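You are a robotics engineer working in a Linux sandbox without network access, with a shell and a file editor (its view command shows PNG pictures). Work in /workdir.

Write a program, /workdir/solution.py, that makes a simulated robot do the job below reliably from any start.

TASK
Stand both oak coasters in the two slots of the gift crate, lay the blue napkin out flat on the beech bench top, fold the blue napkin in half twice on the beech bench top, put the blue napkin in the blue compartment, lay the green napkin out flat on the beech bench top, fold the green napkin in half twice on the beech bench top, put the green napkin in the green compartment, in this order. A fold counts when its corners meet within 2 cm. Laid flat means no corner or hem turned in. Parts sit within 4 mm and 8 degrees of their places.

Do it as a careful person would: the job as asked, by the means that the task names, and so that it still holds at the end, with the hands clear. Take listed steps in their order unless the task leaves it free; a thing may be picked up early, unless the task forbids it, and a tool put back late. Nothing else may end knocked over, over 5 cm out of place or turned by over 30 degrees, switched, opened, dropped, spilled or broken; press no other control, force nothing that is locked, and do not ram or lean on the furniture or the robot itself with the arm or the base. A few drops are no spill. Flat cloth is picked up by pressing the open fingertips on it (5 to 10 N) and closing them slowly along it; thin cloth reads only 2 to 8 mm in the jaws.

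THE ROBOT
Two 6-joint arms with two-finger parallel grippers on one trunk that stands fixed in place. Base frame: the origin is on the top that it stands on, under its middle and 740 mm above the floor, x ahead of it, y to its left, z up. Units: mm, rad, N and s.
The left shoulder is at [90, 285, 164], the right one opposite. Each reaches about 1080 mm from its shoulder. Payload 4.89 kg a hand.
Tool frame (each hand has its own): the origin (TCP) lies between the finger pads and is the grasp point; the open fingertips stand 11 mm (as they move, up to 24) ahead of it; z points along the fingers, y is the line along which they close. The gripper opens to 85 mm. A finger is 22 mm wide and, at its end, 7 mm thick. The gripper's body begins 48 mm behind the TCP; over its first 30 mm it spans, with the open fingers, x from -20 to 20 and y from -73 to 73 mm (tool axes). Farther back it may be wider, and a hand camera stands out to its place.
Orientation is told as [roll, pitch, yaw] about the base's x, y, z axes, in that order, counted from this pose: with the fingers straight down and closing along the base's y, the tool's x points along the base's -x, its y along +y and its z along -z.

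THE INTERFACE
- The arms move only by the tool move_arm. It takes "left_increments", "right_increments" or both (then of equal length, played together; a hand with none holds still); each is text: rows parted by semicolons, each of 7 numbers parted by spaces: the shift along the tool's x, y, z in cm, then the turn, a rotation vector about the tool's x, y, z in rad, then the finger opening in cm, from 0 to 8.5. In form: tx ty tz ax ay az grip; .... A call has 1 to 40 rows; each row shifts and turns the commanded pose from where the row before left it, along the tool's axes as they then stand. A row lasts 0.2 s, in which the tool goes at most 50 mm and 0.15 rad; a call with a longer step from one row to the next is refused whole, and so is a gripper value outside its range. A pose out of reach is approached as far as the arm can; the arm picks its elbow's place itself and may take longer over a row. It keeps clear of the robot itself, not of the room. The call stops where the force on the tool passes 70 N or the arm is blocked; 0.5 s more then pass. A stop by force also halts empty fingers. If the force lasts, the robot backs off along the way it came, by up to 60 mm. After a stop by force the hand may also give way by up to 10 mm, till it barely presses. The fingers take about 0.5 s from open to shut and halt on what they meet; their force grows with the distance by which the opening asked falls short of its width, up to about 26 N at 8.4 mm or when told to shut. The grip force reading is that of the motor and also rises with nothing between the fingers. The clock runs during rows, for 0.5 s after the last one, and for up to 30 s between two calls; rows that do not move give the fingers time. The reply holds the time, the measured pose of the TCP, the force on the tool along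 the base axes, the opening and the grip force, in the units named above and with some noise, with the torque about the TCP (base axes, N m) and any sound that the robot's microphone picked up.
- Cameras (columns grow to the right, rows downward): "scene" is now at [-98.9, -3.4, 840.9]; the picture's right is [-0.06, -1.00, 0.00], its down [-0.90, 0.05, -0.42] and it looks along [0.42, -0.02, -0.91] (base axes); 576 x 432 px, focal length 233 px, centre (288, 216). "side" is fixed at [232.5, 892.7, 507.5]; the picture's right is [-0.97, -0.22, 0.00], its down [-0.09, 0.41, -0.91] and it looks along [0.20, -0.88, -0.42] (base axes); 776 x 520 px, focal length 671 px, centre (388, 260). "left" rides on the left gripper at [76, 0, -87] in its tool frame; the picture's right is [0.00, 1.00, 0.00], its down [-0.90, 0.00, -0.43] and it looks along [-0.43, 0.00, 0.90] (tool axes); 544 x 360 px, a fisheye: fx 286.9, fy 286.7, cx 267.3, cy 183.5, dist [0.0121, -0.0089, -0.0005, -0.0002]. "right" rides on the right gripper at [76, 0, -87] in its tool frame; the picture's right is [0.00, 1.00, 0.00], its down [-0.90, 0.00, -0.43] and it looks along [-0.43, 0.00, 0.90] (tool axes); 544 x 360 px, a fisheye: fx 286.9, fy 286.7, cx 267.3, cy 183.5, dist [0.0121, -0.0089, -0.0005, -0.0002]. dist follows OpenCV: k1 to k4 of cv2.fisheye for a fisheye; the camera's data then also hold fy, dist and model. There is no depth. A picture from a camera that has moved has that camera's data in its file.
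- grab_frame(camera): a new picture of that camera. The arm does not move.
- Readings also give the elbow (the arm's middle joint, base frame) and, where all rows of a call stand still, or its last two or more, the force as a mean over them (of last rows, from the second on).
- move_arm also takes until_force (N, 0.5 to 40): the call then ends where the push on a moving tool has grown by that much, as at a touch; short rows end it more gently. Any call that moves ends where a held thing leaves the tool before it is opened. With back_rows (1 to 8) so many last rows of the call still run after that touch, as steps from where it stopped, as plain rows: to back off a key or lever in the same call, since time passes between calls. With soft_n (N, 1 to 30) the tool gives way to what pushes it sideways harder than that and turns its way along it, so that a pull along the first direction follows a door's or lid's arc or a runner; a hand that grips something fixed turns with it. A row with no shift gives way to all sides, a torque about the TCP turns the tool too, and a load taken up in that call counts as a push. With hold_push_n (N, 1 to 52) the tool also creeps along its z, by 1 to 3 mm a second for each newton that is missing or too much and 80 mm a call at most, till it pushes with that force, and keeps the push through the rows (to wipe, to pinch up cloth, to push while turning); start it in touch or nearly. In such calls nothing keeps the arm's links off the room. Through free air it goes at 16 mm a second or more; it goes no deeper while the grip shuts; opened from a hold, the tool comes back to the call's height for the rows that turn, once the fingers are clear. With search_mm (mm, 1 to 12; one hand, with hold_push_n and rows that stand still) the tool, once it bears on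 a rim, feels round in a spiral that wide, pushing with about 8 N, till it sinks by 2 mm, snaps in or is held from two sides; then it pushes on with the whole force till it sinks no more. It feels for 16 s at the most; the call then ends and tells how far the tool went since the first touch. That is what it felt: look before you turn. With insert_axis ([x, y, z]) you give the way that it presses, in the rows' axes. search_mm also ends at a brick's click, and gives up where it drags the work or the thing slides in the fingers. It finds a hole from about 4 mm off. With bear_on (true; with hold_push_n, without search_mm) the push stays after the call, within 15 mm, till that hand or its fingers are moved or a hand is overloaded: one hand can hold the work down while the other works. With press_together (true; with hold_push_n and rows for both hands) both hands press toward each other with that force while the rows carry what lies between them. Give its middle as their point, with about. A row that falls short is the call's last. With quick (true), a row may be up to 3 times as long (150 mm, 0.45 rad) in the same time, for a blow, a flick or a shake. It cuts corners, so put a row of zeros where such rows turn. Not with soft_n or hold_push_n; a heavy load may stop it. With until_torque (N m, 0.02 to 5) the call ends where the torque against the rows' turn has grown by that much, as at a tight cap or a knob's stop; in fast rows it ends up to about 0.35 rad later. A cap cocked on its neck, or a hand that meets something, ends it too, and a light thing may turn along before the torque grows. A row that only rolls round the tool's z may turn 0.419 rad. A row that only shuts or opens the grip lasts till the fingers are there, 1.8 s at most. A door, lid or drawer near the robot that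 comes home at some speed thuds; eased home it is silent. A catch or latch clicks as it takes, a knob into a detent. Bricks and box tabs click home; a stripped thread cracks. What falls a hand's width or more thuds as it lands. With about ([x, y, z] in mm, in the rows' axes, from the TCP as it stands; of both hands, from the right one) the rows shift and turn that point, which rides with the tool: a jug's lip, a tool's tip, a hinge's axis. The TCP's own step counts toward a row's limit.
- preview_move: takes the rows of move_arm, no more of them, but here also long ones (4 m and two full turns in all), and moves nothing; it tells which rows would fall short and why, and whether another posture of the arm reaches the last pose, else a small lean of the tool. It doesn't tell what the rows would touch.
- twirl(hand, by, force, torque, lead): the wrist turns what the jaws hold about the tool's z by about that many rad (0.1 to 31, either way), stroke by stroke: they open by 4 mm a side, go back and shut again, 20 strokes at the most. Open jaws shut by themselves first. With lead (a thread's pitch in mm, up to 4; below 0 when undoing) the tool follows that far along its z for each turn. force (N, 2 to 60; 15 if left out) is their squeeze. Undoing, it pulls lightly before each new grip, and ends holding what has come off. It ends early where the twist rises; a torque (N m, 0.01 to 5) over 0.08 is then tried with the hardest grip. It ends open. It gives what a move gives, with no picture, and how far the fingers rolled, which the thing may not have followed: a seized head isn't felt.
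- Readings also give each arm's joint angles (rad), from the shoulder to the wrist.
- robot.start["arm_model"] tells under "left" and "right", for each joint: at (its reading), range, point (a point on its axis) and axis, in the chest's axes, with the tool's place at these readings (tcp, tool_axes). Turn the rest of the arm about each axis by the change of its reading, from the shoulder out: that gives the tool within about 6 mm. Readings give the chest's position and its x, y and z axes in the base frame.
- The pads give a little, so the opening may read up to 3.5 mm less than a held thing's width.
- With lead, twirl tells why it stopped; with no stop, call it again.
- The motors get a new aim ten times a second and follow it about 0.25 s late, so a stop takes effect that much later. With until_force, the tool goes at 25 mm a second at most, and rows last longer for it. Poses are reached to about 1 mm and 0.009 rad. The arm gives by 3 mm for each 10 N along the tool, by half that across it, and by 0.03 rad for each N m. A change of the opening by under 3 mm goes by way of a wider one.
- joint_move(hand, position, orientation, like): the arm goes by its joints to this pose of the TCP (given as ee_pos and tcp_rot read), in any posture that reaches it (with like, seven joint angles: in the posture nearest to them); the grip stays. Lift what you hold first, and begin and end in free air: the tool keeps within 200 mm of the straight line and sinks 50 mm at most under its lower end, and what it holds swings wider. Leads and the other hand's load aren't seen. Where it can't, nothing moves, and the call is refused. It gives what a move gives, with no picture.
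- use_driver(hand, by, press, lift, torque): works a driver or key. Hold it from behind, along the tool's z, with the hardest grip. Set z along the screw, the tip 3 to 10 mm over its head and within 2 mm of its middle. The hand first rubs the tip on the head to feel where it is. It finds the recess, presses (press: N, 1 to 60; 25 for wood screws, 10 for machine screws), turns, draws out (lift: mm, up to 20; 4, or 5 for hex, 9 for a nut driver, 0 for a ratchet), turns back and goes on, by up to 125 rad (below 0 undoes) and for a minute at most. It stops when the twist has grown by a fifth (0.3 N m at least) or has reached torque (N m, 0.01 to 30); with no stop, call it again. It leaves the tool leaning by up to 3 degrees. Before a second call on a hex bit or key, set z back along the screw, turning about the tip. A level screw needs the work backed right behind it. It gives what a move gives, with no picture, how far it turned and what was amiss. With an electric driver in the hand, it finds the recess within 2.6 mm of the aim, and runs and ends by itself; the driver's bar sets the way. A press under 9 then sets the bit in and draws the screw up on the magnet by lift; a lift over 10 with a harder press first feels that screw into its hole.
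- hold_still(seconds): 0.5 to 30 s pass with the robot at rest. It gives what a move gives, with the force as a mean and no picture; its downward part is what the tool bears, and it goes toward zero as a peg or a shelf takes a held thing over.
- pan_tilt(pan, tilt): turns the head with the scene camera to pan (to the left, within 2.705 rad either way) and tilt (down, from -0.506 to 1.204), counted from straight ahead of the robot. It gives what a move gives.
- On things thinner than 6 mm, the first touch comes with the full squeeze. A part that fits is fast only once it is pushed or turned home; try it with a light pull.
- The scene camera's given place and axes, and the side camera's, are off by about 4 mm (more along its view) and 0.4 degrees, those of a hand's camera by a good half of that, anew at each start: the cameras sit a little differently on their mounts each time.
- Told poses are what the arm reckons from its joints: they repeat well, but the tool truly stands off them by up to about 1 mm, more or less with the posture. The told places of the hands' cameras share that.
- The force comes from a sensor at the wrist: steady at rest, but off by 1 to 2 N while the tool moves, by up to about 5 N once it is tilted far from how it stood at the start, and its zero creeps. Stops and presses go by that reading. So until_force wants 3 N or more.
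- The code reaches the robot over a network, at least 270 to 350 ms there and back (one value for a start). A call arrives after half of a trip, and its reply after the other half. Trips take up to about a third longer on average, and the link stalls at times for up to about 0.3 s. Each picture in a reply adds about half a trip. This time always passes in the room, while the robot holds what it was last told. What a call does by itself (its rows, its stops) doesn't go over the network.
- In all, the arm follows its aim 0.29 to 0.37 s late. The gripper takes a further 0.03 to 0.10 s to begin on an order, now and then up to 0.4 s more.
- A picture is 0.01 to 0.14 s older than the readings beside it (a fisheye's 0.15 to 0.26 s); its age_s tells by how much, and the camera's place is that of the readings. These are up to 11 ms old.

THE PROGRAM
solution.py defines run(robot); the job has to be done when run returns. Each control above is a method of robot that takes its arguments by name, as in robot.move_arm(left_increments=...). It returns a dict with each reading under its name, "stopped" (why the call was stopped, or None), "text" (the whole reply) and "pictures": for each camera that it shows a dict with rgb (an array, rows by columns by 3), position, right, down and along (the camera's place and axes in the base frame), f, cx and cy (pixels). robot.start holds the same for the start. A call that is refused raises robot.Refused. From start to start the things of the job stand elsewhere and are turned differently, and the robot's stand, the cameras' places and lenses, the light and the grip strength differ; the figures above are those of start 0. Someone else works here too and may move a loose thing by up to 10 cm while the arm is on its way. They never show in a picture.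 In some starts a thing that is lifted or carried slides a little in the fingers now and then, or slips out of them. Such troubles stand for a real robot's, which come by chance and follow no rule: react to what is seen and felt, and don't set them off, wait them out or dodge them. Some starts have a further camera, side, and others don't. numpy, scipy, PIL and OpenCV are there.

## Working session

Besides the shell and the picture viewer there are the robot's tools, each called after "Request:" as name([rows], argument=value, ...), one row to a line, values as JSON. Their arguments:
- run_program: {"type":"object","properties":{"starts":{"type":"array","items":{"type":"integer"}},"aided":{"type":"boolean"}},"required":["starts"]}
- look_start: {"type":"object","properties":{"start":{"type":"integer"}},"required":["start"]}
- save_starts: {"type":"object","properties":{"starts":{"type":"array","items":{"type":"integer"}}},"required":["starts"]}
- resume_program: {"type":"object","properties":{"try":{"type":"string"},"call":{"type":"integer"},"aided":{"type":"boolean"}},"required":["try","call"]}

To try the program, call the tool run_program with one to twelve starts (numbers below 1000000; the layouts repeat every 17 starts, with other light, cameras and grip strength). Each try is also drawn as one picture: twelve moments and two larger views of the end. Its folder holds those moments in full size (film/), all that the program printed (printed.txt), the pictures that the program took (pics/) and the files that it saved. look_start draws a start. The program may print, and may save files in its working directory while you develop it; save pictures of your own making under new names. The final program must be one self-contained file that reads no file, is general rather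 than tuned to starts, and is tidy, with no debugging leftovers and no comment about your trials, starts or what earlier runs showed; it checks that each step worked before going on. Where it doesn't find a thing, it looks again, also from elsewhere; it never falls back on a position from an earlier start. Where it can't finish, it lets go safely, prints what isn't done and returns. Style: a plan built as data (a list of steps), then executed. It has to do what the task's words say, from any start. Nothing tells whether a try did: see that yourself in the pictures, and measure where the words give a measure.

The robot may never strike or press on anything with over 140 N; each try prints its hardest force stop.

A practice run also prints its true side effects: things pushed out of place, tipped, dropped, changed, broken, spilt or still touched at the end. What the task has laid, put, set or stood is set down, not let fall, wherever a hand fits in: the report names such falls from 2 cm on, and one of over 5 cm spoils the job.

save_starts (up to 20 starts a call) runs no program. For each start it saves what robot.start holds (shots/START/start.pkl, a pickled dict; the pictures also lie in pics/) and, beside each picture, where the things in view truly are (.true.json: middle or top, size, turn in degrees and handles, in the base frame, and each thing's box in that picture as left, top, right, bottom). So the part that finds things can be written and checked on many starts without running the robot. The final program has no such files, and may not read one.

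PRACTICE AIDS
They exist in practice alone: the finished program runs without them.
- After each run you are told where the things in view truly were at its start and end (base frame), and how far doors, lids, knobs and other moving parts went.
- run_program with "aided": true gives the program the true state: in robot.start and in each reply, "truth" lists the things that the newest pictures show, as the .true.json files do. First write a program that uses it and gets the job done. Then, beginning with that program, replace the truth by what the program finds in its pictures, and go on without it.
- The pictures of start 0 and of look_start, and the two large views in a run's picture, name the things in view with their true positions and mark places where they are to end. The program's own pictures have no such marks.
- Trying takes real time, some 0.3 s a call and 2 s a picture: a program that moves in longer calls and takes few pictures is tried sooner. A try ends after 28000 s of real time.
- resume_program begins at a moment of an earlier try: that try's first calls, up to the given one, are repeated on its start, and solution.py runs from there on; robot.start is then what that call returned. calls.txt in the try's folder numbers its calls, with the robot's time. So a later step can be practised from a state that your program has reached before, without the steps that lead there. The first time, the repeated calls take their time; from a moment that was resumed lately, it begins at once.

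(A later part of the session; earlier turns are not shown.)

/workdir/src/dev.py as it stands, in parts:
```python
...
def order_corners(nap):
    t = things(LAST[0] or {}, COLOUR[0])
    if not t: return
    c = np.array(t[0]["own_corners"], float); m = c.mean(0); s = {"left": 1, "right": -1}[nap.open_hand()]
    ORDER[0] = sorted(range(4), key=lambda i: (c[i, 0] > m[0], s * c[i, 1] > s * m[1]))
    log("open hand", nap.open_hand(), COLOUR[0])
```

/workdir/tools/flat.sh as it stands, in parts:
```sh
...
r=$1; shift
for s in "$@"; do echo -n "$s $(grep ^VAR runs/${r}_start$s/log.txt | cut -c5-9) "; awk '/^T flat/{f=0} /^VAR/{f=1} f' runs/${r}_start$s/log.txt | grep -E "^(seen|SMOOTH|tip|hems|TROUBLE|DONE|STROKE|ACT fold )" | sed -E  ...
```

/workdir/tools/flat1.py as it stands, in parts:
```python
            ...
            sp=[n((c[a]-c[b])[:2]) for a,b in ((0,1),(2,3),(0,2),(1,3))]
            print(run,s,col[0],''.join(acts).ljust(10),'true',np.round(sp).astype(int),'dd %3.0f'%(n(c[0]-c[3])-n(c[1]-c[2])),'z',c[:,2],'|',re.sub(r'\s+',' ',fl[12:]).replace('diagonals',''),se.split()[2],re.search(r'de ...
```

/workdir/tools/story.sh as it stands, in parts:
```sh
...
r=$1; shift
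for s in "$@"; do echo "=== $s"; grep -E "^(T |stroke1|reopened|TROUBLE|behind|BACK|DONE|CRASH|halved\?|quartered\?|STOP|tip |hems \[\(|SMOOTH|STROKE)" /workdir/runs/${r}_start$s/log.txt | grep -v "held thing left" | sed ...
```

```bash
cd /workdir; cat runs/058_start*/log.txt | grep -E "^(F|CRASH)" | python3 -c "
import sys,collections
D=collections.OrderedDict()
for l in sys.stdin:
    k,v=l[2:].split('}',1); D.setdefault(k,[]).append(v.strip().replace('stop row','X').replace(' ',''))
for k,v in D.items(): print(k,v)"
```

```text
{ ['X6(righthand)', 'X16(lefthand)', 'X15(lefthand)', 'X18(lefthand)', 'X16(lefthand)', 'X12(lefthand)']
{'toe': 0.1 ['X17(righthand', 'X18(lefthand)', 'X17(righthand', 'X17(righthand', 'X16(righthand', 'X17(righthand']
{'toe': 0.2 ['X18(righthand', 'X17(lefthand)', 'X17(lefthand)', '[9,8]', '[9,9]', '[8,9]']
{'toe': -0.2 ['X13(lefthand)', 'X15(lefthand)', 'X13(lefthand)', 'X14(righthand', 'X14(righthand', 'X13(lefthand)']
{'both': 0.2 ['X13(righthand', 'X18(lefthand)', 'X16(righthand', 'X15(righthand', 'X13(righthand', 'X15(righthand']
{'press': 5 ['X18(righthand', 'X16(lefthand)', 'X16(lefthand)', 'X14(lefthand)', 'X16(righthand', '[3,3]']
{'shut': 8 ['X14(lefthand)', 'X16(lefthand)', '[9,6]', '[8,7]', '[9,7]', 'X17(lefthand)']
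{'drop': 1.5 ['X12(righthand', 'X12(lefthand)', '[8,6]']
{'drop': -1.5 ['X18(righthand', '[6,8]', '[6,9]']
{'rows': 18 ['[7,7]', 'X27(lefthand)', 'X20(righthand']
```

```bash
cd /workdir && for s in 132 133 136 138 139 140 141 142 143; do grep -E "^(T (flat|halved|released|quartered)|halved\?|quartered\?|behind|open hand|far|near)" runs/056_start$s/log.txt | sed -E "s/ open [0-9. ]+$//; s/^near.*far/far/; s/array//g; s/ +/ /g; s/^open hand/== $s/" | grep -v "^T flat" | cut -c1-130; done; grep -h -B1 "^behind" runs/055_start*/log.txt | sed -E 's/ gap.*//' | grep -v "^--" | paste - - | cut -c1-100
```

```text
== 132 left blue napkin
T halved [[96,71,1],[101,74,2],[352,70,1],[350,71,1]] gap 256
halved? [ 5.7 1.6 -2.2 1.6] [1.7 1.2] [1.1 6. 6. 5.2]
halved? [ 5.7 1.6 -2.2 1.6] [1.7 1.2] [1.1 6. 6. 5.2]
far (([348.9, 72.9]), ([346. , -52.4]))
behind 0
T released [[306,72,13],[314,75,16],[350,72,1],[351,71,1]] gap 47
T quartered [[350,72,11],[353,78,6],[347,74,1],[350,74,1]] gap 11
quartered? [-1.2 -2.8 2.6 -2.6] [1. 8.6 8.6 2.8]
quartered? [-1.2 -2.8 2.6 -2.6] [1. 8.6 8.6 2.8]
== 132 left green napkin
T halved [[95,75,1],[102,72,10],[350,71,1],[353,68,15]] gap 258
halved? [ 5.1 2.1 -8.4 1.6] [7.9 1.5] [0.8 4.3 4.3 4. ]
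halved? [ 5.1 2.1 -8.4 1.6] [7.9 1.5] [0.8 4.3 4.3 4. ]
far (([354.5, 71.5]), ([346.5, -51.4]))
behind 348
== 133 right blue napkin
T halved [[94,-74,1],[97,-73,3],[349,-73,2],[348,-71,3]] gap 255
halved? [-8. -0.2 -2. -1.2] [8.7 4.7] [5.9 5.9 1.6 3.9]
halved? [-8. -0.2 -2. -1.2] [8.7 4.7] [5.9 5.9 1.6 3.9]
far (([353.4, -72.7]), ([346.4, 53.7]))
behind 0
T released [[312,-75,13],[319,-75,16],[360,-73,1],[359,-71,2]] gap 50
T quartered [[356,-75,6],[357,-80,4],[356,-78,1],[355,-76,2]] gap 6
quartered? [3.4 5.5 2.1 2.3] [2.6 5.9 5.9 2.3]
quartered? [3.4 5.5 2.1 2.3] [2.6 5.9 5.9 2.3]
== 133 left green napkin
T halved [[96,70,1],[96,68,2],[352,72,1],[353,69,3]] gap 257
halved? [ 0.9 -1.8 -10.1 1.5] [9.2 4. ] [2.5 6. 6. 2.8]
halved? [ 0.9 -1.8 -10.1 1.5] [9.2 4. ] [2.5 6. 6. 2.8]
far (([355.8, 73.4]), ([348.9, -53.2]))
== 136 left blue napkin
T halved [[96,74,1],[96,76,3],[352,71,1],[344,72,11]] gap 256
halved? [-3.5 0.9 -3. -3. ] [4.5 3.7] [2.7 1.9 2.8 2.8]
halved? [-3.5 0.9 -3. -3. ] [4.5 3.7] [2.7 1.9 2.8 2.8]
far (([350.9, 70.7]), ([349.2, -53.8]))
halved? [10.6 0.8 14.6 -2.2] [-10.4 3.1] [2.8 2.3 4.6 4.6]
== 136 right blue napkin
T halved [[95,-67,1],[99,-71,7],[347,-73,1],[352,-71,2]] gap 257
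halved? [-8.5 -0.8 -2. -0.5] [8.4 2. ] [6.4 4.2 2.3 6.4]
halved? [-8.5 -0.8 -2. -0.5] [8.4 2. ] [6.4 4.2 2.3 6.4]
far (([352.3, -71.7]), ([349.1, 53.1]))
behind 56
T released [[314,-66,15],[328,-76,17],[336,-85,1],[339,-87,3]] gap 35
T quartered [[334,-71,18],[338,-77,13],[339,-84,1],[341,-86,3]] gap 22
quartered? [ 1. 4.5 -0.3 0.9] [2.5 5.3 5.3 2.5]
quartered? [ 1. 4.5 -0.3 0.9] [2.5 5.3 5.3 2.5]
== 136 left green napkin
T halved [[90,70,1],[105,72,9],[345,70,1],[356,71,5]] gap 266
== 138 left blue napkin
T halved [[96,73,1],[101,75,3],[353,73,1],[353,70,9]] gap 257
halved? [-3.9 -0.6 -3. 1.2] [6.1 1.9] [2.2 2.9 2.9 2.5]
halved? [-3.9 -0.6 -3. 1.2] [6.1 1.9] [2.2 2.9 2.9 2.5]
far (([351.9, 70.8]), ([352., -54.]))
behind 956
== 138 right blue napkin
T halved [[106,-75,1],[123,-60,9],[361,-35,3],[350,-62,1]] gap 258
halved? [-7.8 -9. 6. 10.8] [6.7 6.4] [11.4 11.4 19. 19. ]
== 139 right blue napkin
T halved [[98,-74,1],[103,-68,13],[350,-67,1],[355,-71,1]] gap 257
halved? [-4.9 1.8 0.5 0.7] [5.2 1.3] [3.3 3.3 1. 3.1]
halved? [-4.9 1.8 0.5 0.7] [5.2 1.3] [3.3 3.3 1. 3.1]
far (([352.5, -68.9]), ([349. , 53.6]))
behind 0
T released [[311,-72,17],[327,-72,15],[356,-70,1],[361,-75,1]] gap 53
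T quartered [[362,-72,12],[361,-73,9],[358,-75,1],[363,-80,1]] gap 14
quartered? [ 1.7 -0.5 -1.5 2.9] [2. 1.9 3.4 3.4]
quartered? [ 1.7 -0.5 -1.5 2.9] [2. 1.9 3.4 3.4]
== 139 right green napkin
T halved [[109,-52,6],[105,-73,11],[354,-70,1],[354,-72,2]] gap 249
halved? [-1.7 0.7 3.7 1.8] [2.2 3.1] [6.4 3.9 1.6 6.4]
halved? [-1.7 0.7 3.7 1.8] [2.2 3.1] [6.4 3.9 1.6 6.4]
far (([349.1, -71.9]), ([346.6, 54. ]))
behind 0
T released [[318,-58,13],[329,-68,16],[359,-75,1],[360,-77,2]] gap 47
T quartered [[340,-61,5],[357,-74,12],[362,-80,1],[363,-81,3]] gap 31
quartered? [-0.7 -3.8 0.8 2.6] [2.5 1.3 3. 3. ]
quartered? [-0.7 -3.8 0.8 2.6] [2.5 1.3 3. 3. ]
== 140 right blue napkin
T halved [[95,-72,1],[99,-72,2],[351,-68,1],[352,-72,10]] gap 257
halved? [-2.9 2. 4.3 0.6] [5.1 2.3] [6.1 2. 1.5 6.1]
halved? [-2.9 2. 4.3 0.6] [5.1 2.3] [6.1 2. 1.5 6.1]
far (([352.5, -69.2]), ([348.1, 53.8]))
behind 0
T released [[310,-71,9],[322,-74,9],[348,-71,1],[351,-75,4]] gap 41
T quartered [[358,-70,5],[367,-72,9],[351,-71,1],[353,-75,2]] gap 18
quartered? [ 1.1 7.6 -1.8 3.7] [ 2.1 4.5 12.7 12.7]
== 141 right blue napkin
T halved [[95,-72,1],[99,-74,5],[350,-67,1],[354,-72,7]] gap 259
halved? [-1.8 3.8 6.1 0.8] [4.9 1.7] [3.8 2.8 1.6 3.8]
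halved? [-1.8 3.8 6.1 0.8] [4.9 1.7] [3.8 2.8 1.6 3.8]
far (([352.5, -69.3]), ([346. , 51.7]))
behind 0
T released [[312,-70,21],[337,-67,21],[350,-68,1],[355,-73,3]] gap 47
T quartered [[356,-70,9],[359,-70,2],[352,-67,1],[357,-72,1]] gap 9
quartered? [ 1.3 5.8 -3.9 -2. ] [1.8 7.4 7.4 5.5]
quartered? [ 1.3 5.8 -3.9 -2. ] [1.8 7.4 7.4 5.5]
== 141 right green napkin
T halved [[94,-70,1],[99,-74,1],[349,-72,1],[354,-68,1]] gap 260
halved? [-1.8 1.3 2.7 1.2] [3.1 1.1] [5. 4.5 1.1 5. ]
halved? [-1.8 1.3 2.7 1.2] [3.1 1.1] [5. 4.5 1.1 5. ]
far (([351.4, -67.7]), ([346.5, 54.1]))
behind 0
T released [[337,-59,25],[362,-62,8],[361,-72,1],[367,-68,1]] gap 39
T quartered [[359,-62,13],[364,-62,2],[361,-72,1],[366,-68,1]] gap 16
quartered? [ 1.1 -1.1 -0.1 -1.5] [2.6 2.6 3. 3. ]
quartered? [ 1.1 -1.1 -0.1 -1.5] [2.6 2.6 3. 3. ]
== 142 right blue napkin
T halved [[95,-72,1],[99,-74,5],[352,-73,1],[353,-70,4]] gap 258
halved? [-2.9 1.2 1.1 0.1] [3.4 1.7] [4.8 4.8 0.7 2.8]
halved? [-2.9 1.2 1.1 0.1] [3.4 1.7] [4.8 4.8 0.7 2.8]
far (([348.8, -71.9]), ([348.2, 52. ]))
behind 0
T released [[310,-67,16],[314,-71,15],[354,-76,1],[356,-74,3]] gap 48
T quartered [[347,-70,10],[355,-69,10],[354,-76,1],[357,-74,1]] gap 14
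quartered? [ 2. 2.3 -2.4 0.2] [3.4 4.3 4.3 2. ]
quartered? [ 2. 2.3 -2.4 0.2] [3.4 4.3 4.3 2. ]
== 142 left blue napkin
T halved [[94,72,1],[102,74,2],[351,70,1],[353,72,3]] gap 259
halved? [ 3.7 2.7 -4.8 0.5] [5.4 2.3] [1.6 4.3 6. 6. ]
halved? [ 3.7 2.7 -4.8 0.5] [5.4 2.3] [1.6 4.3 6. 6. ]
far (([351. , 70.1]), ([347. , -51.3]))
behind 0
T released [[316,58,17],[348,66,18],[347,74,1],[350,78,2]] gap 42
T quartered [[364,61,13],[359,67,13],[347,75,1],[349,78,1]] gap 26
quartered? [-0.9 -7.9 7.9 7.9] [ 3.5 3.5 13.3 13.3]
== 143 left blue napkin
T halved [[96,62,4],[96,74,1],[351,70,2],[350,70,3]] gap 255
halved? [ 2.1 2.8 -3. 2.4] [3.2 1.1] [1.3 3.8 5.9 5.9]
halved? [ 2.1 2.8 -3. 2.4] [3.2 1.1] [1.3 3.8 5.9 5.9]
far (([349.8, 70. ]), ([348.3, -52.1]))
behind 0
T released [[296,62,4],[295,67,7],[354,76,3],[354,80,4]] gap 61
T quartered [[365,67,21],[359,76,14],[349,82,3],[348,85,3]] gap 31
quartered? [-0.4 2.5 6.7 -3.7] [ 7.4 4.9 11.7 11.7]
T raised [[117,-15,1],[200,-70,60],[342,-77,1],[346,-78,6]]	behind 3204
T raised [[182,-29,50],[211,-75,53],[349,-76,1],[353,-77,7]]	behind 380
T raised [[190,8,26],[214,-73,64],[349,-72,1],[353,-73,6]]	behind 444
T raised [[145,-9,1],[204,-75,54],[349,-73,3],[346,-74,2]]	behind 1392
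T raised [[182,-27,36],[198,-74,44],[350,-78,3],[347,-80,3]]	behind 96
T raised [[179,59,27],[201,75,59],[352,71,1],[355,72,2]]	behind 668
T raised [[203,52,21],[195,68,50],[350,61,1],[352,62,2]]	behind 616
T raised [[199,50,14],[212,69,50],[351,55,1],[353,55,2]]	behind 1092
T raised [[208,-72,56],[207,-73,56],[361,-63,1],[354,-71,6]]	behind 96
T raised [[197,-73,45],[203,-72,63],[355,-69,1],[354,-64,19]]	behind 0
T raised [[207,-69,38],[205,-69,49],[360,-70,1],[360,-63,4]]	behind 0
T raised [[196,-73,43],[195,-67,51],[353,-66,4],[352,-70,9]]	behind 0
T raised [[149,-12,1],[199,-69,54],[356,-56,1],[345,-71,1]]	behind 1724
T raised [[199,-57,37],[201,-71,55],[355,-52,1],[343,-67,1]]	behind 0
T raised [[197,74,42],[196,74,47],[361,74,1],[358,71,12]]	behind 0
T raised [[178,-48,41],[189,-72,52],[355,-71,1],[357,-70,1]]	behind 12
T raised [[164,-2,1],[205,75,54],[349,67,1],[350,66,14]]	behind 1416
T raised [[191,-4,6],[204,70,43],[351,60,1],[351,59,14]]	behind 1916
T raised [[201,2,21],[225,69,55],[354,53,1],[355,52,14]]	behind 392
T raised [[153,-42,23],[202,-74,51],[349,-73,1],[344,-76,8]]	behind 1300
T raised [[192,-61,33],[198,-76,60],[345,-67,1],[339,-70,9]]	behind 0
T raised [[173,31,3],[193,71,49],[352,72,1],[354,69,1]]	behind 316
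T raised [[212,27,38],[197,70,56],[359,71,1],[361,68,1]]	behind 4
T raised [[185,-64,49],[182,-57,50],[340,-71,1],[328,-71,2]]	behind 0
T raised [[181,-61,46],[202,-74,54],[351,-70,1],[344,-73,4]]	behind 64
T raised [[199,73,39],[202,75,50],[355,71,1],[351,63,11]]	behind 0
T raised [[198,-72,42],[201,-73,55],[346,-74,1],[343,-74,9]]	behind 0
T raised [[180,64,45],[194,63,63],[341,69,6],[342,70,21]]	behind 0
```

```bash
cd /workdir && for s in 140 142 143 133 138; do echo "== $s"; sed -n '/^BACK from/,$p' runs/056_start$s/log.txt | grep -E "^(seen|tip|hems|pinched|take|taken|taut|STOP|BACK|DONE)" | sed -E 's/ f\[[^]]*\]//g; s/ t [0-9.]+//; s/ +/ /g; s/sides.*TRUE/TRUE/; s/spot.*//' | cut -c1-190 | head -22; done
```

```text
== 140
BACK from fold the blue napkin in half again call 449
hems [] lays 1
tip 0.4 left [249.7 39.8] yaw -2.37
pinched L [251, 39, 26] o4.7 TRUE [([[361,-58,9],[352,-56,5],[345,-57,1],[347,-61,2]],0.25,19.0)]
take: length 150 tip [14.1 -6. ] 
taken L [346, 162, 537] o2.1 R [314, 123, 423] o2.9 TRUE [([[343,158,357],[343,167,368],[367,192,362],[366,193,364]],0.08,526.0)]
taut L [376, 69, 337] o2.1 R [368, -27, 310] o2.9 TRUE [([[371,-59,236],[371,-45,234],[372,-20,198],[359,-20,200]],0.09,351.0)]
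STOP stopped in row 1 (left hand): the arm was blocked (hand on the other arm); the commanded pose is now the measured one
seen area 0.26 quad [[150, 116], [206, -8], [316, 52], [251, 181]] TRUE [([[199,5,1],[212,13,6],[278,11,1],[274,6,1]],0.27,25.0)]
hems [] lays 0
tip 0.8 left [205.7 24.3] yaw -0.29
pinched L [206, 25, 27] o1.6 TRUE [([[204,26,2],[213,24,3],[276,-6,1],[271,-8,1]],0.26,23.0)]
take: length 330 tip [-21.4 42. ] 
taken L [346, 162, 536] o1.6 R [306, 117, 274] o2.1 TRUE [([[346,162,511],[387,149,304],[315,182,177],[371,169,271]],0.1,519.0)]
taut L [372, 165, 316] o1.6 R [372, -123, 321] o2.1 TRUE [([[372,164,291],[369,-56,237],[374,-179,214],[379,4,119]],0.15,324.0)]
== 142
BACK from put the blue napkin in its compartment call 306
seen area 0.25 quad [[413, -71], [413, -196], [538, -196], [538, -71]] TRUE [([[572,-155,1],[543,-172,13],[559,-205,28],[556,-56,23]],0.31,52.0)]
hems [] lays 1
tip 0.7 right [ 428.2 -180.9] yaw 0.79
pinched R [429, -182, 31] o1.7 TRUE [([[572,-155,1],[534,-180,9],[559,-207,26],[555,-57,23]],0.32,52.0)]
take: length 240 tip [27.9 45. ] 
taken L [304, -106, 334] o2.0 R [347, -160, 538] o1.7 TRUE [([[360,-133,275],[388,-118,440],[416,-135,393],[316,-134,256]],0.12,523.0)]
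taut L [369, 96, 319] o2.0 R [373, -135, 319] o1.7 TRUE [([[383,73,166],[389,-140,213],[349,-68,184],[370,153,260]],0.16,323.0)]
seen area 0.53 quad [[116, -131], [219, -144], [260, 71], [98, 150]] TRUE [([[261,91,1],[211,-156,2],[241,-70,1],[144,150,13]],0.55,25.0)]
hems [(2.9, [[180.0, -127.0], [222.0, 72.0]])] lays 0
pinched R [180, -129, 25] o2.0 L [222, 71, 25] o3.5 TRUE [([[236,101,1],[201,-152,1],[242,-69,1],[149,148,14]],0.47,22.0)]
taut L [335, 154, 262] o2.0 R [119, 155, 263] o2.0 TRUE [([[358,144,220],[101,147,216],[132,139,37],[358,165,54]],0.1,251.0)]
seen area 0.88 quad [[98, 24], [107, -193], [350, -190], [344, 42]] TRUE [([[355,-187,2],[104,-198,1],[96,27,1],[344,41,2]],0.87,13.0)]
seen area 0.95 quad [[102, 33], [107, -209], [351, -192], [340, 57]] TRUE [([[359,-185,2],[107,-209,2],[98,37,1],[344,61,3]],0.94,9.0)]
seen area 0.95 quad [[102, 34], [107, -209], [351, -190], [339, 56]] TRUE [([[361,-183,2],[107,-209,2],[98,37,1],[344,61,3]],0.94,9.0)]
seen area 0.96 quad [[101, 33], [111, -214], [356, -192], [338, 58]] TRUE [([[365,-186,2],[111,-214,2],[97,35,1],[343,62,3]],0.96,8.0)]
DONE lay the blue napkin out flat call 392
pinched L [127, -89, 25] o4.3 R [328, -67, 25] o4.1 TRUE [([[366,-170,2],[112,-204,2],[93,18,1],[344,48,3]],0.86,16.0)]
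seen area 0.49 quad [[101, -50], [347, -50], [350, 72], [96, 74]] TRUE [([[351,70,1],[94,72,1],[102,74,2],[353,72,3]],0.5,8.0)]
DONE fold the blue napkin in half call 402
pinched L [139, 58, 26] o2.3 R [143, -33, 26] o6.1 TRUE [([[348,72,1],[130,59,1],[139,69,8],[349,75,3]],0.43,21.0)]
seen area 0.25 quad [[234, 70], [240, -54], [357, -58], [367, 75]] TRUE [([[347,75,1],[364,61,13],[359,67,13],[349,78,1]],0.26,21.0)]
== 143
BACK from fold the blue napkin in half again call 261
hems [] lays 2
tip 1.0 left [256.2 -32.4] yaw -0.76
pinched L [257, -33, 26] o4.1 TRUE [([[354,56,21],[350,65,15],[338,74,4],[340,71,3]],0.24,21.0)]
take: length 147 tip [ 3.5 -8.1] 
taken L [347, 160, 536] o1.9 R [307, 128, 424] o4.1 TRUE [([[319,180,371],[331,178,358],[315,143,365],[311,128,370]],0.09,523.0)]
STOP stopped in row 12 (left hand): the arm was blocked (hand on the other arm); the commanded pose is now the measured one
seen area 0.25 quad [[130, 59], [228, -25], [311, 66], [225, 161]] TRUE [([[190,42,1],[240,-19,1],[197,-9,1],[182,4,1]],0.27,25.0)]
hems [] lays 0
tip 1.3 right [236.2 2.2] yaw 0.09
pinched R [235, -3, 26] o0.0 TRUE [([[191,22,1],[248,-40,1],[207,-33,1],[184,-20,1]],0.27,25.0)]
seen area 0.26 quad [[130, 53], [229, -25], [313, 61], [223, 163]] TRUE [([[188,41,1],[244,-17,1],[205,-13,1],[186,0,1]],0.27,25.0)]
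hems [] lays 0
tip 2.3 left [228.3 132.9] yaw -0.12
pinched L [228, 131, 26] o2.2 TRUE [([[190,51,1],[246,-7,1],[201,2,1],[187,15,1]],0.25,29.0)]
take: length 144 tip [19.5 -1.4] 
taken L [347, 159, 537] o2.2 R [319, 107, 429] o1.9 TRUE [([[378,148,379],[346,138,364],[339,166,379],[343,183,387]],0.1,530.0)]
STOP stopped in row 12 (left hand): the arm was blocked (hand on the other arm); the commanded pose is now the measured one
seen area 0.25 quad [[140, 68], [243, -16], [316, 76], [219, 168]] TRUE [([[199,35,1],[240,1,1],[228,-2,8],[209,10,5]],0.26,37.0)]
hems [] lays 0
tip 3.0 left [225.4 141. ] yaw -0.11
pinched L [225, 140, 26] o2.2 TRUE [([[199,48,1],[241,2,1],[224,13,8],[206,25,7]],0.24,36.0)]
== 133
BACK from fold the green napkin in half again call 274
seen area 0.48 quad [[117, 73], [120, -52], [356, -52], [361, 74]] TRUE [([[356,74,1],[114,67,1],[126,69,1],[357,71,3]],0.48,15.0)]
hems [(2.8, [[137.0, 32.0], [341.0, 39.0]])] lays 1
pinched R [137, 32, 26] o3.6 L [340, 39, 26] o4.8 TRUE [([[357,60,1],[109,59,1],[117,45,2],[356,60,2]],0.4,25.0)]
taut L [340, -154, 263] o2.0 R [115, -156, 263] o3.2 TRUE [([[260,-145,73],[82,-156,208],[92,-151,227],[350,-145,217]],0.16,262.0)]
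seen area 0.59 quad [[67, 185], [120, 53], [303, -6], [371, 194]] TRUE [([[251,-11,1],[100,183,3],[94,186,10],[348,189,1]],0.57,29.0)]
hems [] lays 2
tip 0.8 left [106.9 83.6] yaw -0.70
pinched L [106, 85, 25] o2.8 TRUE [([[252,-11,1],[95,177,1],[83,172,1],[335,188,1]],0.55,28.0)]
take: length 255 tip [ 47.5 -14.1] 
taken L [345, 162, 540] o2.4 R [355, 113, 316] o2.0 TRUE [([[375,140,261],[280,201,443],[269,193,458],[359,134,269]],0.12,533.0)]
taut L [372, 129, 320] o2.4 R [372, -90, 316] o2.0 TRUE [([[376,-126,264],[319,64,236],[312,78,239],[364,-124,280]],0.21,319.0)]
seen area 0.48 quad [[43, 104], [135, -137], [239, -72], [143, 162]] TRUE [([[151,-126,1],[41,86,8],[43,103,5],[129,-122,4]],0.46,15.0)]
hems [(3.8, [[120.0, 118.0], [207.0, -69.0]]), (4.5, [[108.0, 122.0], [207.0, -70.0]])] lays 0
pinched L [118, 117, 26] o4.0 R [207, -68, 26] o6.0 TRUE [([[180,-123,6],[50,94,8],[51,112,1],[141,-122,3]],0.43,17.0)]
taut L [114, -155, 262] o2.0 R [341, -155, 262] o3.2 TRUE [([[367,-143,197],[117,-174,174],[95,-153,177],[349,-162,151]],0.16,251.0)]
seen area 0.43 quad [[100, 169], [89, 97], [349, 47], [368, 180]] TRUE [([[364,82,1],[111,82,3],[91,99,3],[336,50,3]],0.42,18.0)]
hems [(5.3, [[117.0, 131.0], [324.0, 85.0]])] lays 1
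pinched L [116, 132, 26] o10.0 R [324, 85, 26] o3.6 TRUE [([[361,78,12],[110,97,2],[96,110,1],[340,69,4]],0.34,22.0)]
taut L [118, 155, 262] o7.6 R [338, 154, 262] o2.8 TRUE [([[376,155,251],[130,132,209],[104,153,209],[356,146,229]],0.18,259.0)]
seen area 0.36 quad [[108, -130], [64, -195], [366, -155], [339, -40]] TRUE [([[373,-140,15],[135,-201,1],[105,-152,1],[353,-167,3]],0.36,24.0)]
hems [(3.2, [[125.0, -145.0], [316.0, -81.0]])] lays 2
== 138
BACK from fold the blue napkin in half again call 146
seen area 0.47 quad [[109, 68], [128, -57], [358, -48], [349, 77]] TRUE [([[350,77,9],[351,79,1],[102,51,1],[141,64,1]],0.47,23.0)]
hems [(3.5, [[126.0, 18.0], [333.0, 42.0]]), (6.5, [[158.0, 36.0], [330.0, 43.0]])] lays 1
pinched R [126, 19, 26] o2.4 L [332, 41, 26] o2.0 TRUE [([[351,63,9],[351,66,1],[101,43,2],[132,38,10]],0.37,21.0)]
taut L [342, -155, 262] o2.0 R [112, -154, 262] o2.4 TRUE [([[361,-141,220],[252,-109,75],[88,-146,216],[118,-138,235]],0.22,253.0)]
seen area 0.54 quad [[127, 52], [317, 15], [372, 196], [75, 180]] TRUE [([[357,188,10],[250,5,5],[88,179,2],[121,178,13]],0.53,22.0)]
hems [] lays 2
tip 0.5 left [108.5 89.6] yaw -0.84
pinched L [108, 91, 26] o2.0 TRUE [([[341,183,10],[248,5,5],[74,168,2],[102,168,7]],0.51,23.0)]
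take: length 240 tip [49.1 -0.6] 
taken L [347, 162, 537] o2.0 R [297, 132, 331] o2.0 TRUE [([[327,197,264],[296,176,270],[371,120,424],[317,126,430]],0.11,525.0)]
taut L [373, 118, 317] o2.0 R [373, -79, 317] o2.0 TRUE [([[388,-73,154],[371,-118,249],[409,98,196],[383,56,218]],0.13,316.0)]
seen area 0.50 quad [[83, 126], [106, -117], [262, -39], [196, 144]] TRUE [([[262,-46,10],[160,-113,1],[202,137,3],[186,93,5]],0.5,35.0)]
hems [] lays 0
tip 0.8 right [248.7 -37.7] yaw 1.11
pinched R [249, -38, 25] o1.6 TRUE [([[247,-41,15],[167,-117,1],[207,133,3],[195,86,5]],0.48,35.0)]
take: length 333 tip [40.4 51.9] 
taken L [302, -101, 270] o2.0 R [343, -159, 538] o1.6 TRUE [([[344,-161,529],[332,-187,277],[309,-127,177],[413,-162,308]],0.09,529.0)]
taut L [371, 128, 320] o2.0 R [371, -169, 319] o1.6 TRUE [([[370,-171,309],[366,-2,136],[371,198,253],[388,43,205]],0.15,324.0)]
seen area 0.55 quad [[91, 110], [132, -157], [289, -14], [131, 189]] TRUE [([[119,-163,24],[295,-14,1],[140,181,4],[230,37,13]],0.56,28.0)]
hems [(1.8, [[127.0, 144.0], [256.0, -19.0]]), (6.7, [[124.0, -132.0], [257.0, -5.0]])] lays 0
pinched L [126, 145, 25] o2.0 R [257, -19, 26] o7.2 TRUE [([[121,-154,1],[283,-22,1],[131,175,5],[234,41,16]],0.53,27.0)]
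```

```bash
cd /workdir && cat tools/flat1.py | head -30; for s in 135 132 136; do echo "== $s"; grep -E "^(seen|flat\?|tip|hems \[\(|SMOOTH|STROKE|DONE lay)" runs/056_start$s/log.txt | sed -E 's/^seen area ([0-9.]+).*dents (\[[^]]*\]).*TRUE \[\((.*)\)\]/\1 \2 \3/; s/^tip.*/S/; s/^hems.*/H/; s/^SMOOTH.*/m/; s/^STROKE.*dent/k/; s/flat\? spans//; s/diagonals//; s/\. / /g; s/ +/ /g' | uniq | awk '{ if ($0 ~ /^(S|H|m|k|DONE)/) printf "\n%s ", substr($0,1,5); else printf "%s ", $0 }' | cut -c1-190 | head -26; done
```

```text
import sys,glob,re,json,numpy as np
rows=[]
for run in sys.argv[1:]:
  for f in sorted(glob.glob('/workdir/runs/%s_start*/log.txt'%run)):
    L=open(f).read().split('\n'); s=f.split('start')[1].split('/')[0]; acts=[]; fl=''; col='?'
    for i,l in enumerate(L):
        if l.startswith('VAR'): acts=[]; col=l.split()[1]
        if l.startswith('tip '): acts.append('S')
        if l.startswith('hems [('): acts.append('H')
        if l.startswith('SMOOTH'): acts.append('m')
        if l.startswith('STROKE'): acts.append('k')
        if l.startswith('flat?'): fl=l
        if l.startswith('seen area'): se=l
        if l.startswith('T flat'):
            c=np.array(json.loads(l.split()[2])); h=[x for x in L[i:i+16] if x.startswith('T halved')]
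            if not h: continue
            hv=[x for x in L[i:i+18] if x.startswith('halved?')]
            h=np.array(json.loads(h[0].split()[2])); n=np.linalg.norm
            sp=[n((c[a]-c[b])[:2]) for a,b in ((0,1),(2,3),(0,2),(1,3))]
            print(run,s,col[0],''.join(acts).ljust(10),'true',np.round(sp).astype(int),'dd %3.0f'%(n(c[0]-c[3])-n(c[1]-c[2])),'z',c[:,2],'|',re.sub(r'\s+',' ',fl[12:]).replace('diagonals',''),se.split()[2],re.search(r'dents (\[.*?\])',se).group(1),'| NT-NB',h[1]-h[0],'FT-FB',h[3]-h[2],'**' if max(n((h[1]-h[0])[:2]),n((h[3]-h[2])[:2]))>13 else '')
== 135
0.22 [19 19 19 19.] [[453,-402,1],[528,-397,2],[519,-364,9],[360,-345,1]],0.23,60.0  [190.7 89.3 125.6 80.7] [178.4 174.6] 
S 0.60 [ 7 3 26 26.] [[191,80,8],[214,90,1],[268,-152,1],[127,-147,2]],0.59,34.0  [250.7 163.8 224.4 148.5] [291.7 275.8] 
H 0.57 [13 10 10 7.] [[101,152,20],[128,157,1],[358,196,1],[298,12,31]],0.58,31.0  [240.9 198.1 237.9 89.5] [269.8 278 ] 
H 0.79 [ 9 11 11 9.] [[137,-104,2],[133,-7,1],[370,21,1],[353,-225,10]],0.78,23.0  [158.6 252.5 245.9 243.6] [329.1 304.6] 
H 0.94 [ 4 9 29 29.] [[105,52,7],[313,22,9],[355,-191,1],[102,-197,7]],0.93,17.0  [252.5 252.2 234.1 220.8] [347.4 329.9] 
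m 0.94 [ 4 3 29 29.] [[102,51,7],[313,22,9],[356,-196,1],[104,-197,7]],0.94,16.0  [251.2 249.9 241.7 220.7] [352.3 327.9] 
k 29  0.95 [ 3 3 29 29.] [[129,83,8],[346,62,8],[384,-158,1],[139,-166,7]],0.94,12.0  [249.9 243.1 237.9 231 ] [347.5 332.4] 
k 29  0.93 [ 1 27 27 3.] [[150,120,8],[361,82,5],[384,-138,1],[140,-128,7]],0.92,13.0  [240.9 242.4 222.3 250.3] [329.6 346.1] 
m 0.94 [ 2 29 29 2.] [[147,125,6],[358,81,7],[384,-141,1],[139,-128,7]],0.93,12.0  [241.6 244.9 222.4 252.8] [328.2 351.5] 
S 0.61 [18 7 16 18.] [[266,-104,1],[194,100,11],[203,56,3],[103,-155,9]],0.61,21.0  [282.9 203.7 217.1 115.2] [275.9 307.5] 
H 0.64 [13 5 22 22.] [[330,-200,1],[281,15,12],[258,-4,4],[170,-224,13]],0.64,22.0  [269.7 197.4 226.6 132 ] [282.7 307.9] 
H 0.94 [13 13 11 11.] [[357,197,1],[135,190,13],[82,-27,1],[322,-46,2]],0.93,18.0  [244.2 246.1 252.4 221.7] [352.4 328.9] 
m 0.95 [16 16 8 7.] [[355,200,1],[131,209,11],[79,-11,1],[319,-43,1]],0.93,11.0  [242.6 251.6 245.6 231.6] [346.4 340.2] 
k 16  0.95 [10 10 8 8.] [[355,200,1],[131,209,11],[79,-11,1],[328,-48,1]],0.93,12.0  [247.2 255.6 246.2 231.3] [346.2 346.6] 
k 10  0.95 [10 10 8 8.] [[355,200,1],[131,209,11],[79,-11,1],[328,-47,1]],0.93,11.0  [245.6 253.9 246.3 231.6] [346.1 344.6] 
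m 0.96 [10 10 8 8.] [[356,202,1],[133,219,11],[77,-4,1],[324,-47,1]],0.95,11.0  [245.9 255 243.7 234.1] [344.4 347.3] 
H 0.90 [16 3 3 16.] [[355,61,1],[125,42,16],[106,-138,1],[356,-183,1]],0.88,21.0  [216 248.7 244.8 247.5] [343.4 333.1] 
m 0.88 [18 5 10 18.] [[347,52,1],[124,26,11],[110,-153,1],[349,-197,1]],0.87,19.0  [213.1 241.1 252 233.8] [335.9 327.7] 
k 18  0.89 [6 5 8 8.] [[347,51,1],[107,40,19],[109,-154,1],[349,-197,1]],0.88,19.0  [221.3 241.6 249.1 243.5] [347.7 327.1] 
k 8 [ 0.89 [6 5 8 8.] [[349,49,1],[108,40,19],[108,-154,1],[349,-197,1]],0.88,19.0  [221.9 242.9 247.5 244.5] [347.3 328.7] 
m 0.89 [7 6 9 9.] [[341,52,1],[101,21,19],[106,-166,1],[347,-201,1]],0.88,19.0  [212.7 240.3 255.3 243.4] [340.1 331.5] 
S 0.69 [12 3 13 13.] [[184,82,3],[206,147,1],[315,-58,4],[129,-142,12]],0.68,23.0  [266 219.8 235.9 132.8] [282 323.9] 
H 0.73 [ 4 14 14 6.] [[234,21,1],[319,43,1],[336,-185,1],[129,-197,1]],0.72,20.0  [223.8 233.3 162.8 252.1] [330.4 285.6] 
H 
== 132
0.22 [20 20 19 19.] [[453,-402,1],[529,-397,2],[520,-364,9],[360,-345,1]],0.23,60.0  [188.2 89.6 121.4 80.6] [174.4 172.3] 
S 0.73 [28 28 4 7.] [[83,86,1],[219,142,1],[310,-94,2],[124,-126,19]],0.74,26.0  [255.5 222.5 245.7 145.1] [283.9 331.1] 
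H 0.92 [25 25 9 9.] [[98,-43,1],[102,179,1],[347,191,1],[325,-21,31]],0.92,31.0  [236.1 230 250.8 232.3] [335.2 336.1] 
m 0.95 [10 10 12 12.] [[93,-40,1],[109,185,1],[348,194,1],[330,-41,26]],0.95,26.0  [239.2 247.6 247.4 238.4] [340 347.6] 
k 10  0.95 [ 4 4 13 13.] [[93,-40,1],[109,185,1],[348,194,1],[337,-54,7]],0.96,7.0  [239.3 248.8 247.3 238.7] [339.9 348.8] 
m 0.96 [ 4 4 12 12.] [[88,-36,1],[110,188,1],[348,194,1],[335,-57,6]],0.96,7.0  [241.9 251.6 248.9 240.2] [341.8 352.8] 
H 0.94 [4 6 7 7.] [[112,50,1],[348,52,1],[356,-186,1],[105,-199,4]],0.94,16.0  [244.8 251.4 238.6 240.2] [335 354.1] 
m 0.97 [3 3 3 3.] [[107,52,1],[354,59,1],[361,-193,1],[108,-198,4]],0.96,7.0  [245.7 248.4 250.3 242.9] [344.2 353.8] 
DONE   [245.7 248.4 250.3 242.9] [344.2 353.8] 0.49 [1 6 6 5.] [[101,74,2],[350,71,1],[352,70,1],[96,71,1]],0.51,10.0 0.25 [1 9 9 3.] [[353,78,6],[350,74,1],[347,74,1],[350,72,11]],0.26,21.0
S 0.70 [ 3 3 19 19.] [[321,60,8],[210,-156,1],[162,-65,1],[131,146,11]],0.7,22.0  [135.5 238.9 224.2 270.4] [275.6 338.9] 
H 0.95 [ 7 7 17 17.] [[354,-179,1],[108,-199,1],[100,48,14],[332,43,10]],0.94,14.0  [244.6 246.6 238.7 242.5] [337.9 349.5] 
m 0.96 [ 3 3 18 18.] [[360,-180,2],[108,-201,1],[99,46,10],[329,50,12]],0.96,12.0  [242.9 249 246.3 239.8] [339.9 351.5] 
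k 18  0.97 [3 3 3 3.] [[360,-180,2],[110,-200,1],[99,46,10],[347,66,14]],0.97,14.0  [242.1 247.5 248.5 248 ] [339.7 357.3] 
m 0.97 [2 4 4 2.] [[365,-180,1],[113,-206,1],[99,41,9],[346,67,13]],0.96,13.0  [243.7 249.7 249.1 245.6] [340.9 357.5] 
DONE   [243.7 249.7 249.1 245.6] [340.9 357.5] 0.49 [1 4 4 4.] [[350,71,1],[95,75,1],[102,72,10],[353,68,15]],0.52,15.0 0.46 [11 4 4 11.] [[345,74,1],[100,62,1],[112,68,4],[347,71,15]],0.48,
H 0.52 [30 19 19 30.] [[356,166,1],[218,85,3],[106,194,3],[357,179,11]],0.53,21.0  [222.5 100.1 265.6 162.8] [278.4 270 ] 
H 
== 136
0.23 [19 19 23 23.] [[453,-302,1],[528,-297,2],[520,-264,9],[360,-245,1]],0.23,60.0  [184.7 84.9 121.7 88.6] [175.4 171 ] 
S 0.67 [24 24 12 12.] [[73,76,24],[211,132,1],[293,-91,1],[122,-132,8]],0.66,35.0  [227.9 203.8 244.1 144.8] [275.2 307 ] 
H 0.93 [26 26 3 4.] [[103,-51,1],[95,194,1],[350,188,1],[331,-7,24]],0.91,24.0  [236.1 223.7 252 244.7] [339.9 336 ] 
m 0.95 [ 7 31 31 3.] [[105,-53,1],[98,193,1],[353,195,1],[318,3,6]],0.92,13.0  [245.1 239.3 245.8 251.6] [346.4 347.6] 
k 31  0.98 [ 2 18 18 2.] [[126,-72,1],[112,175,1],[367,185,1],[365,-44,19]],0.95,19.0  [244.8 241.9 247.5 252.5] [350.4 347.2] 
m 1.00 [ 3 17 17 3.] [[124,-75,1],[115,179,1],[370,184,1],[363,-49,19]],0.97,19.0  [251.3 240.8 249.1 252.9] [350.8 352 ] 
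H 1.00 [ 3 15 15 3.] [[352,-197,3],[100,-178,1],[113,74,1],[345,50,20]],0.97,20.0  [253.4 246.7 247.5 247.2] [346.1 357.3] 
m 1.01 [2 9 9 4.] [[351,-195,3],[98,-179,1],[115,76,1],[350,58,11]],0.99,11.0  [251.1 250.5 245.1 253.2] [350.4 356.6] 
k 9 [ 1.00 [3 3 4 4.] [[351,-195,3],[98,-179,1],[115,76,1],[360,60,7]],0.99,10.0  [251.2 251.8 246.5 253.1] [352.5 356.4] 
DONE   [251.2 251.8 246.5 253.1] [352.5 356.4] 0.51 [3 2 3 3.] [[352,71,1],[96,74,1],[96,76,3],[344,72,11]],0.51,13.0 0.48 [3 2 5 5.] [[346,71,1],[109,71,1],[108,71,7],[338,72,11]],0.48,15.0
H 0.95 [3 6 6 6.] [[348,-56,1],[99,-52,1],[104,184,14],[347,189,2]],0.94,14.0  [244.8 240.5 247.5 239.5] [342.1 345.4] 
m 1.00 [4 4 5 5.] [[348,-64,1],[97,-52,1],[104,191,11],[350,192,1]],0.98,11.0  [245.5 253.4 247.7 246.2] [346.1 355.7] 
DONE   [245.5 253.4 247.7 246.2] [346.1 355.7] 0.51 [6 6 4 2.] [[352,-71,2],[99,-71,7],[95,-67,1],[347,-73,1]],0.51,10.0 0.26 [3 5 5 3.] [[341,-86,3],[338,-77,13],[334,-71,18],[339,-84,1]],0
S 0.35 [20 20 13 14.] [[136,-110,2],[181,115,5],[210,53,1],[147,-110,20]],0.36,24.0  [265.4 119.3 181.9 94.9] [241.4 246.8] 
S 0.64 [2 9 1 2.] [[200,-166,1],[309,51,4],[139,176,12],[205,-54,2]],0.64,18.0  [121.9 242.1 218.7 275 ] [258.4 347.6] 
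H 0.89 [6 6 6 6.] [[105,-192,2],[353,-171,1],[368,42,6],[123,45,11]],0.87,13.0  [252 207.8 247.9 238.7] [356.6 311.6] 
m 0.97 [6 4 4 6.] [[110,-189,3],[361,-180,1],[362,69,3],[114,50,5]],0.95,10.0  [249.7 246.4 246.5 240.3] [361.3 333.1] 
m 0.98 [7 7 3 3.] [[112,-192,3],[366,-176,1],[358,72,4],[110,50,6]],0.96,8.0  [243.6 252.7 246.4 246.4] [338.3 360.7] 
DONE   [243.6 252.7 246.4 246.4] [338.3 360.7] 
```

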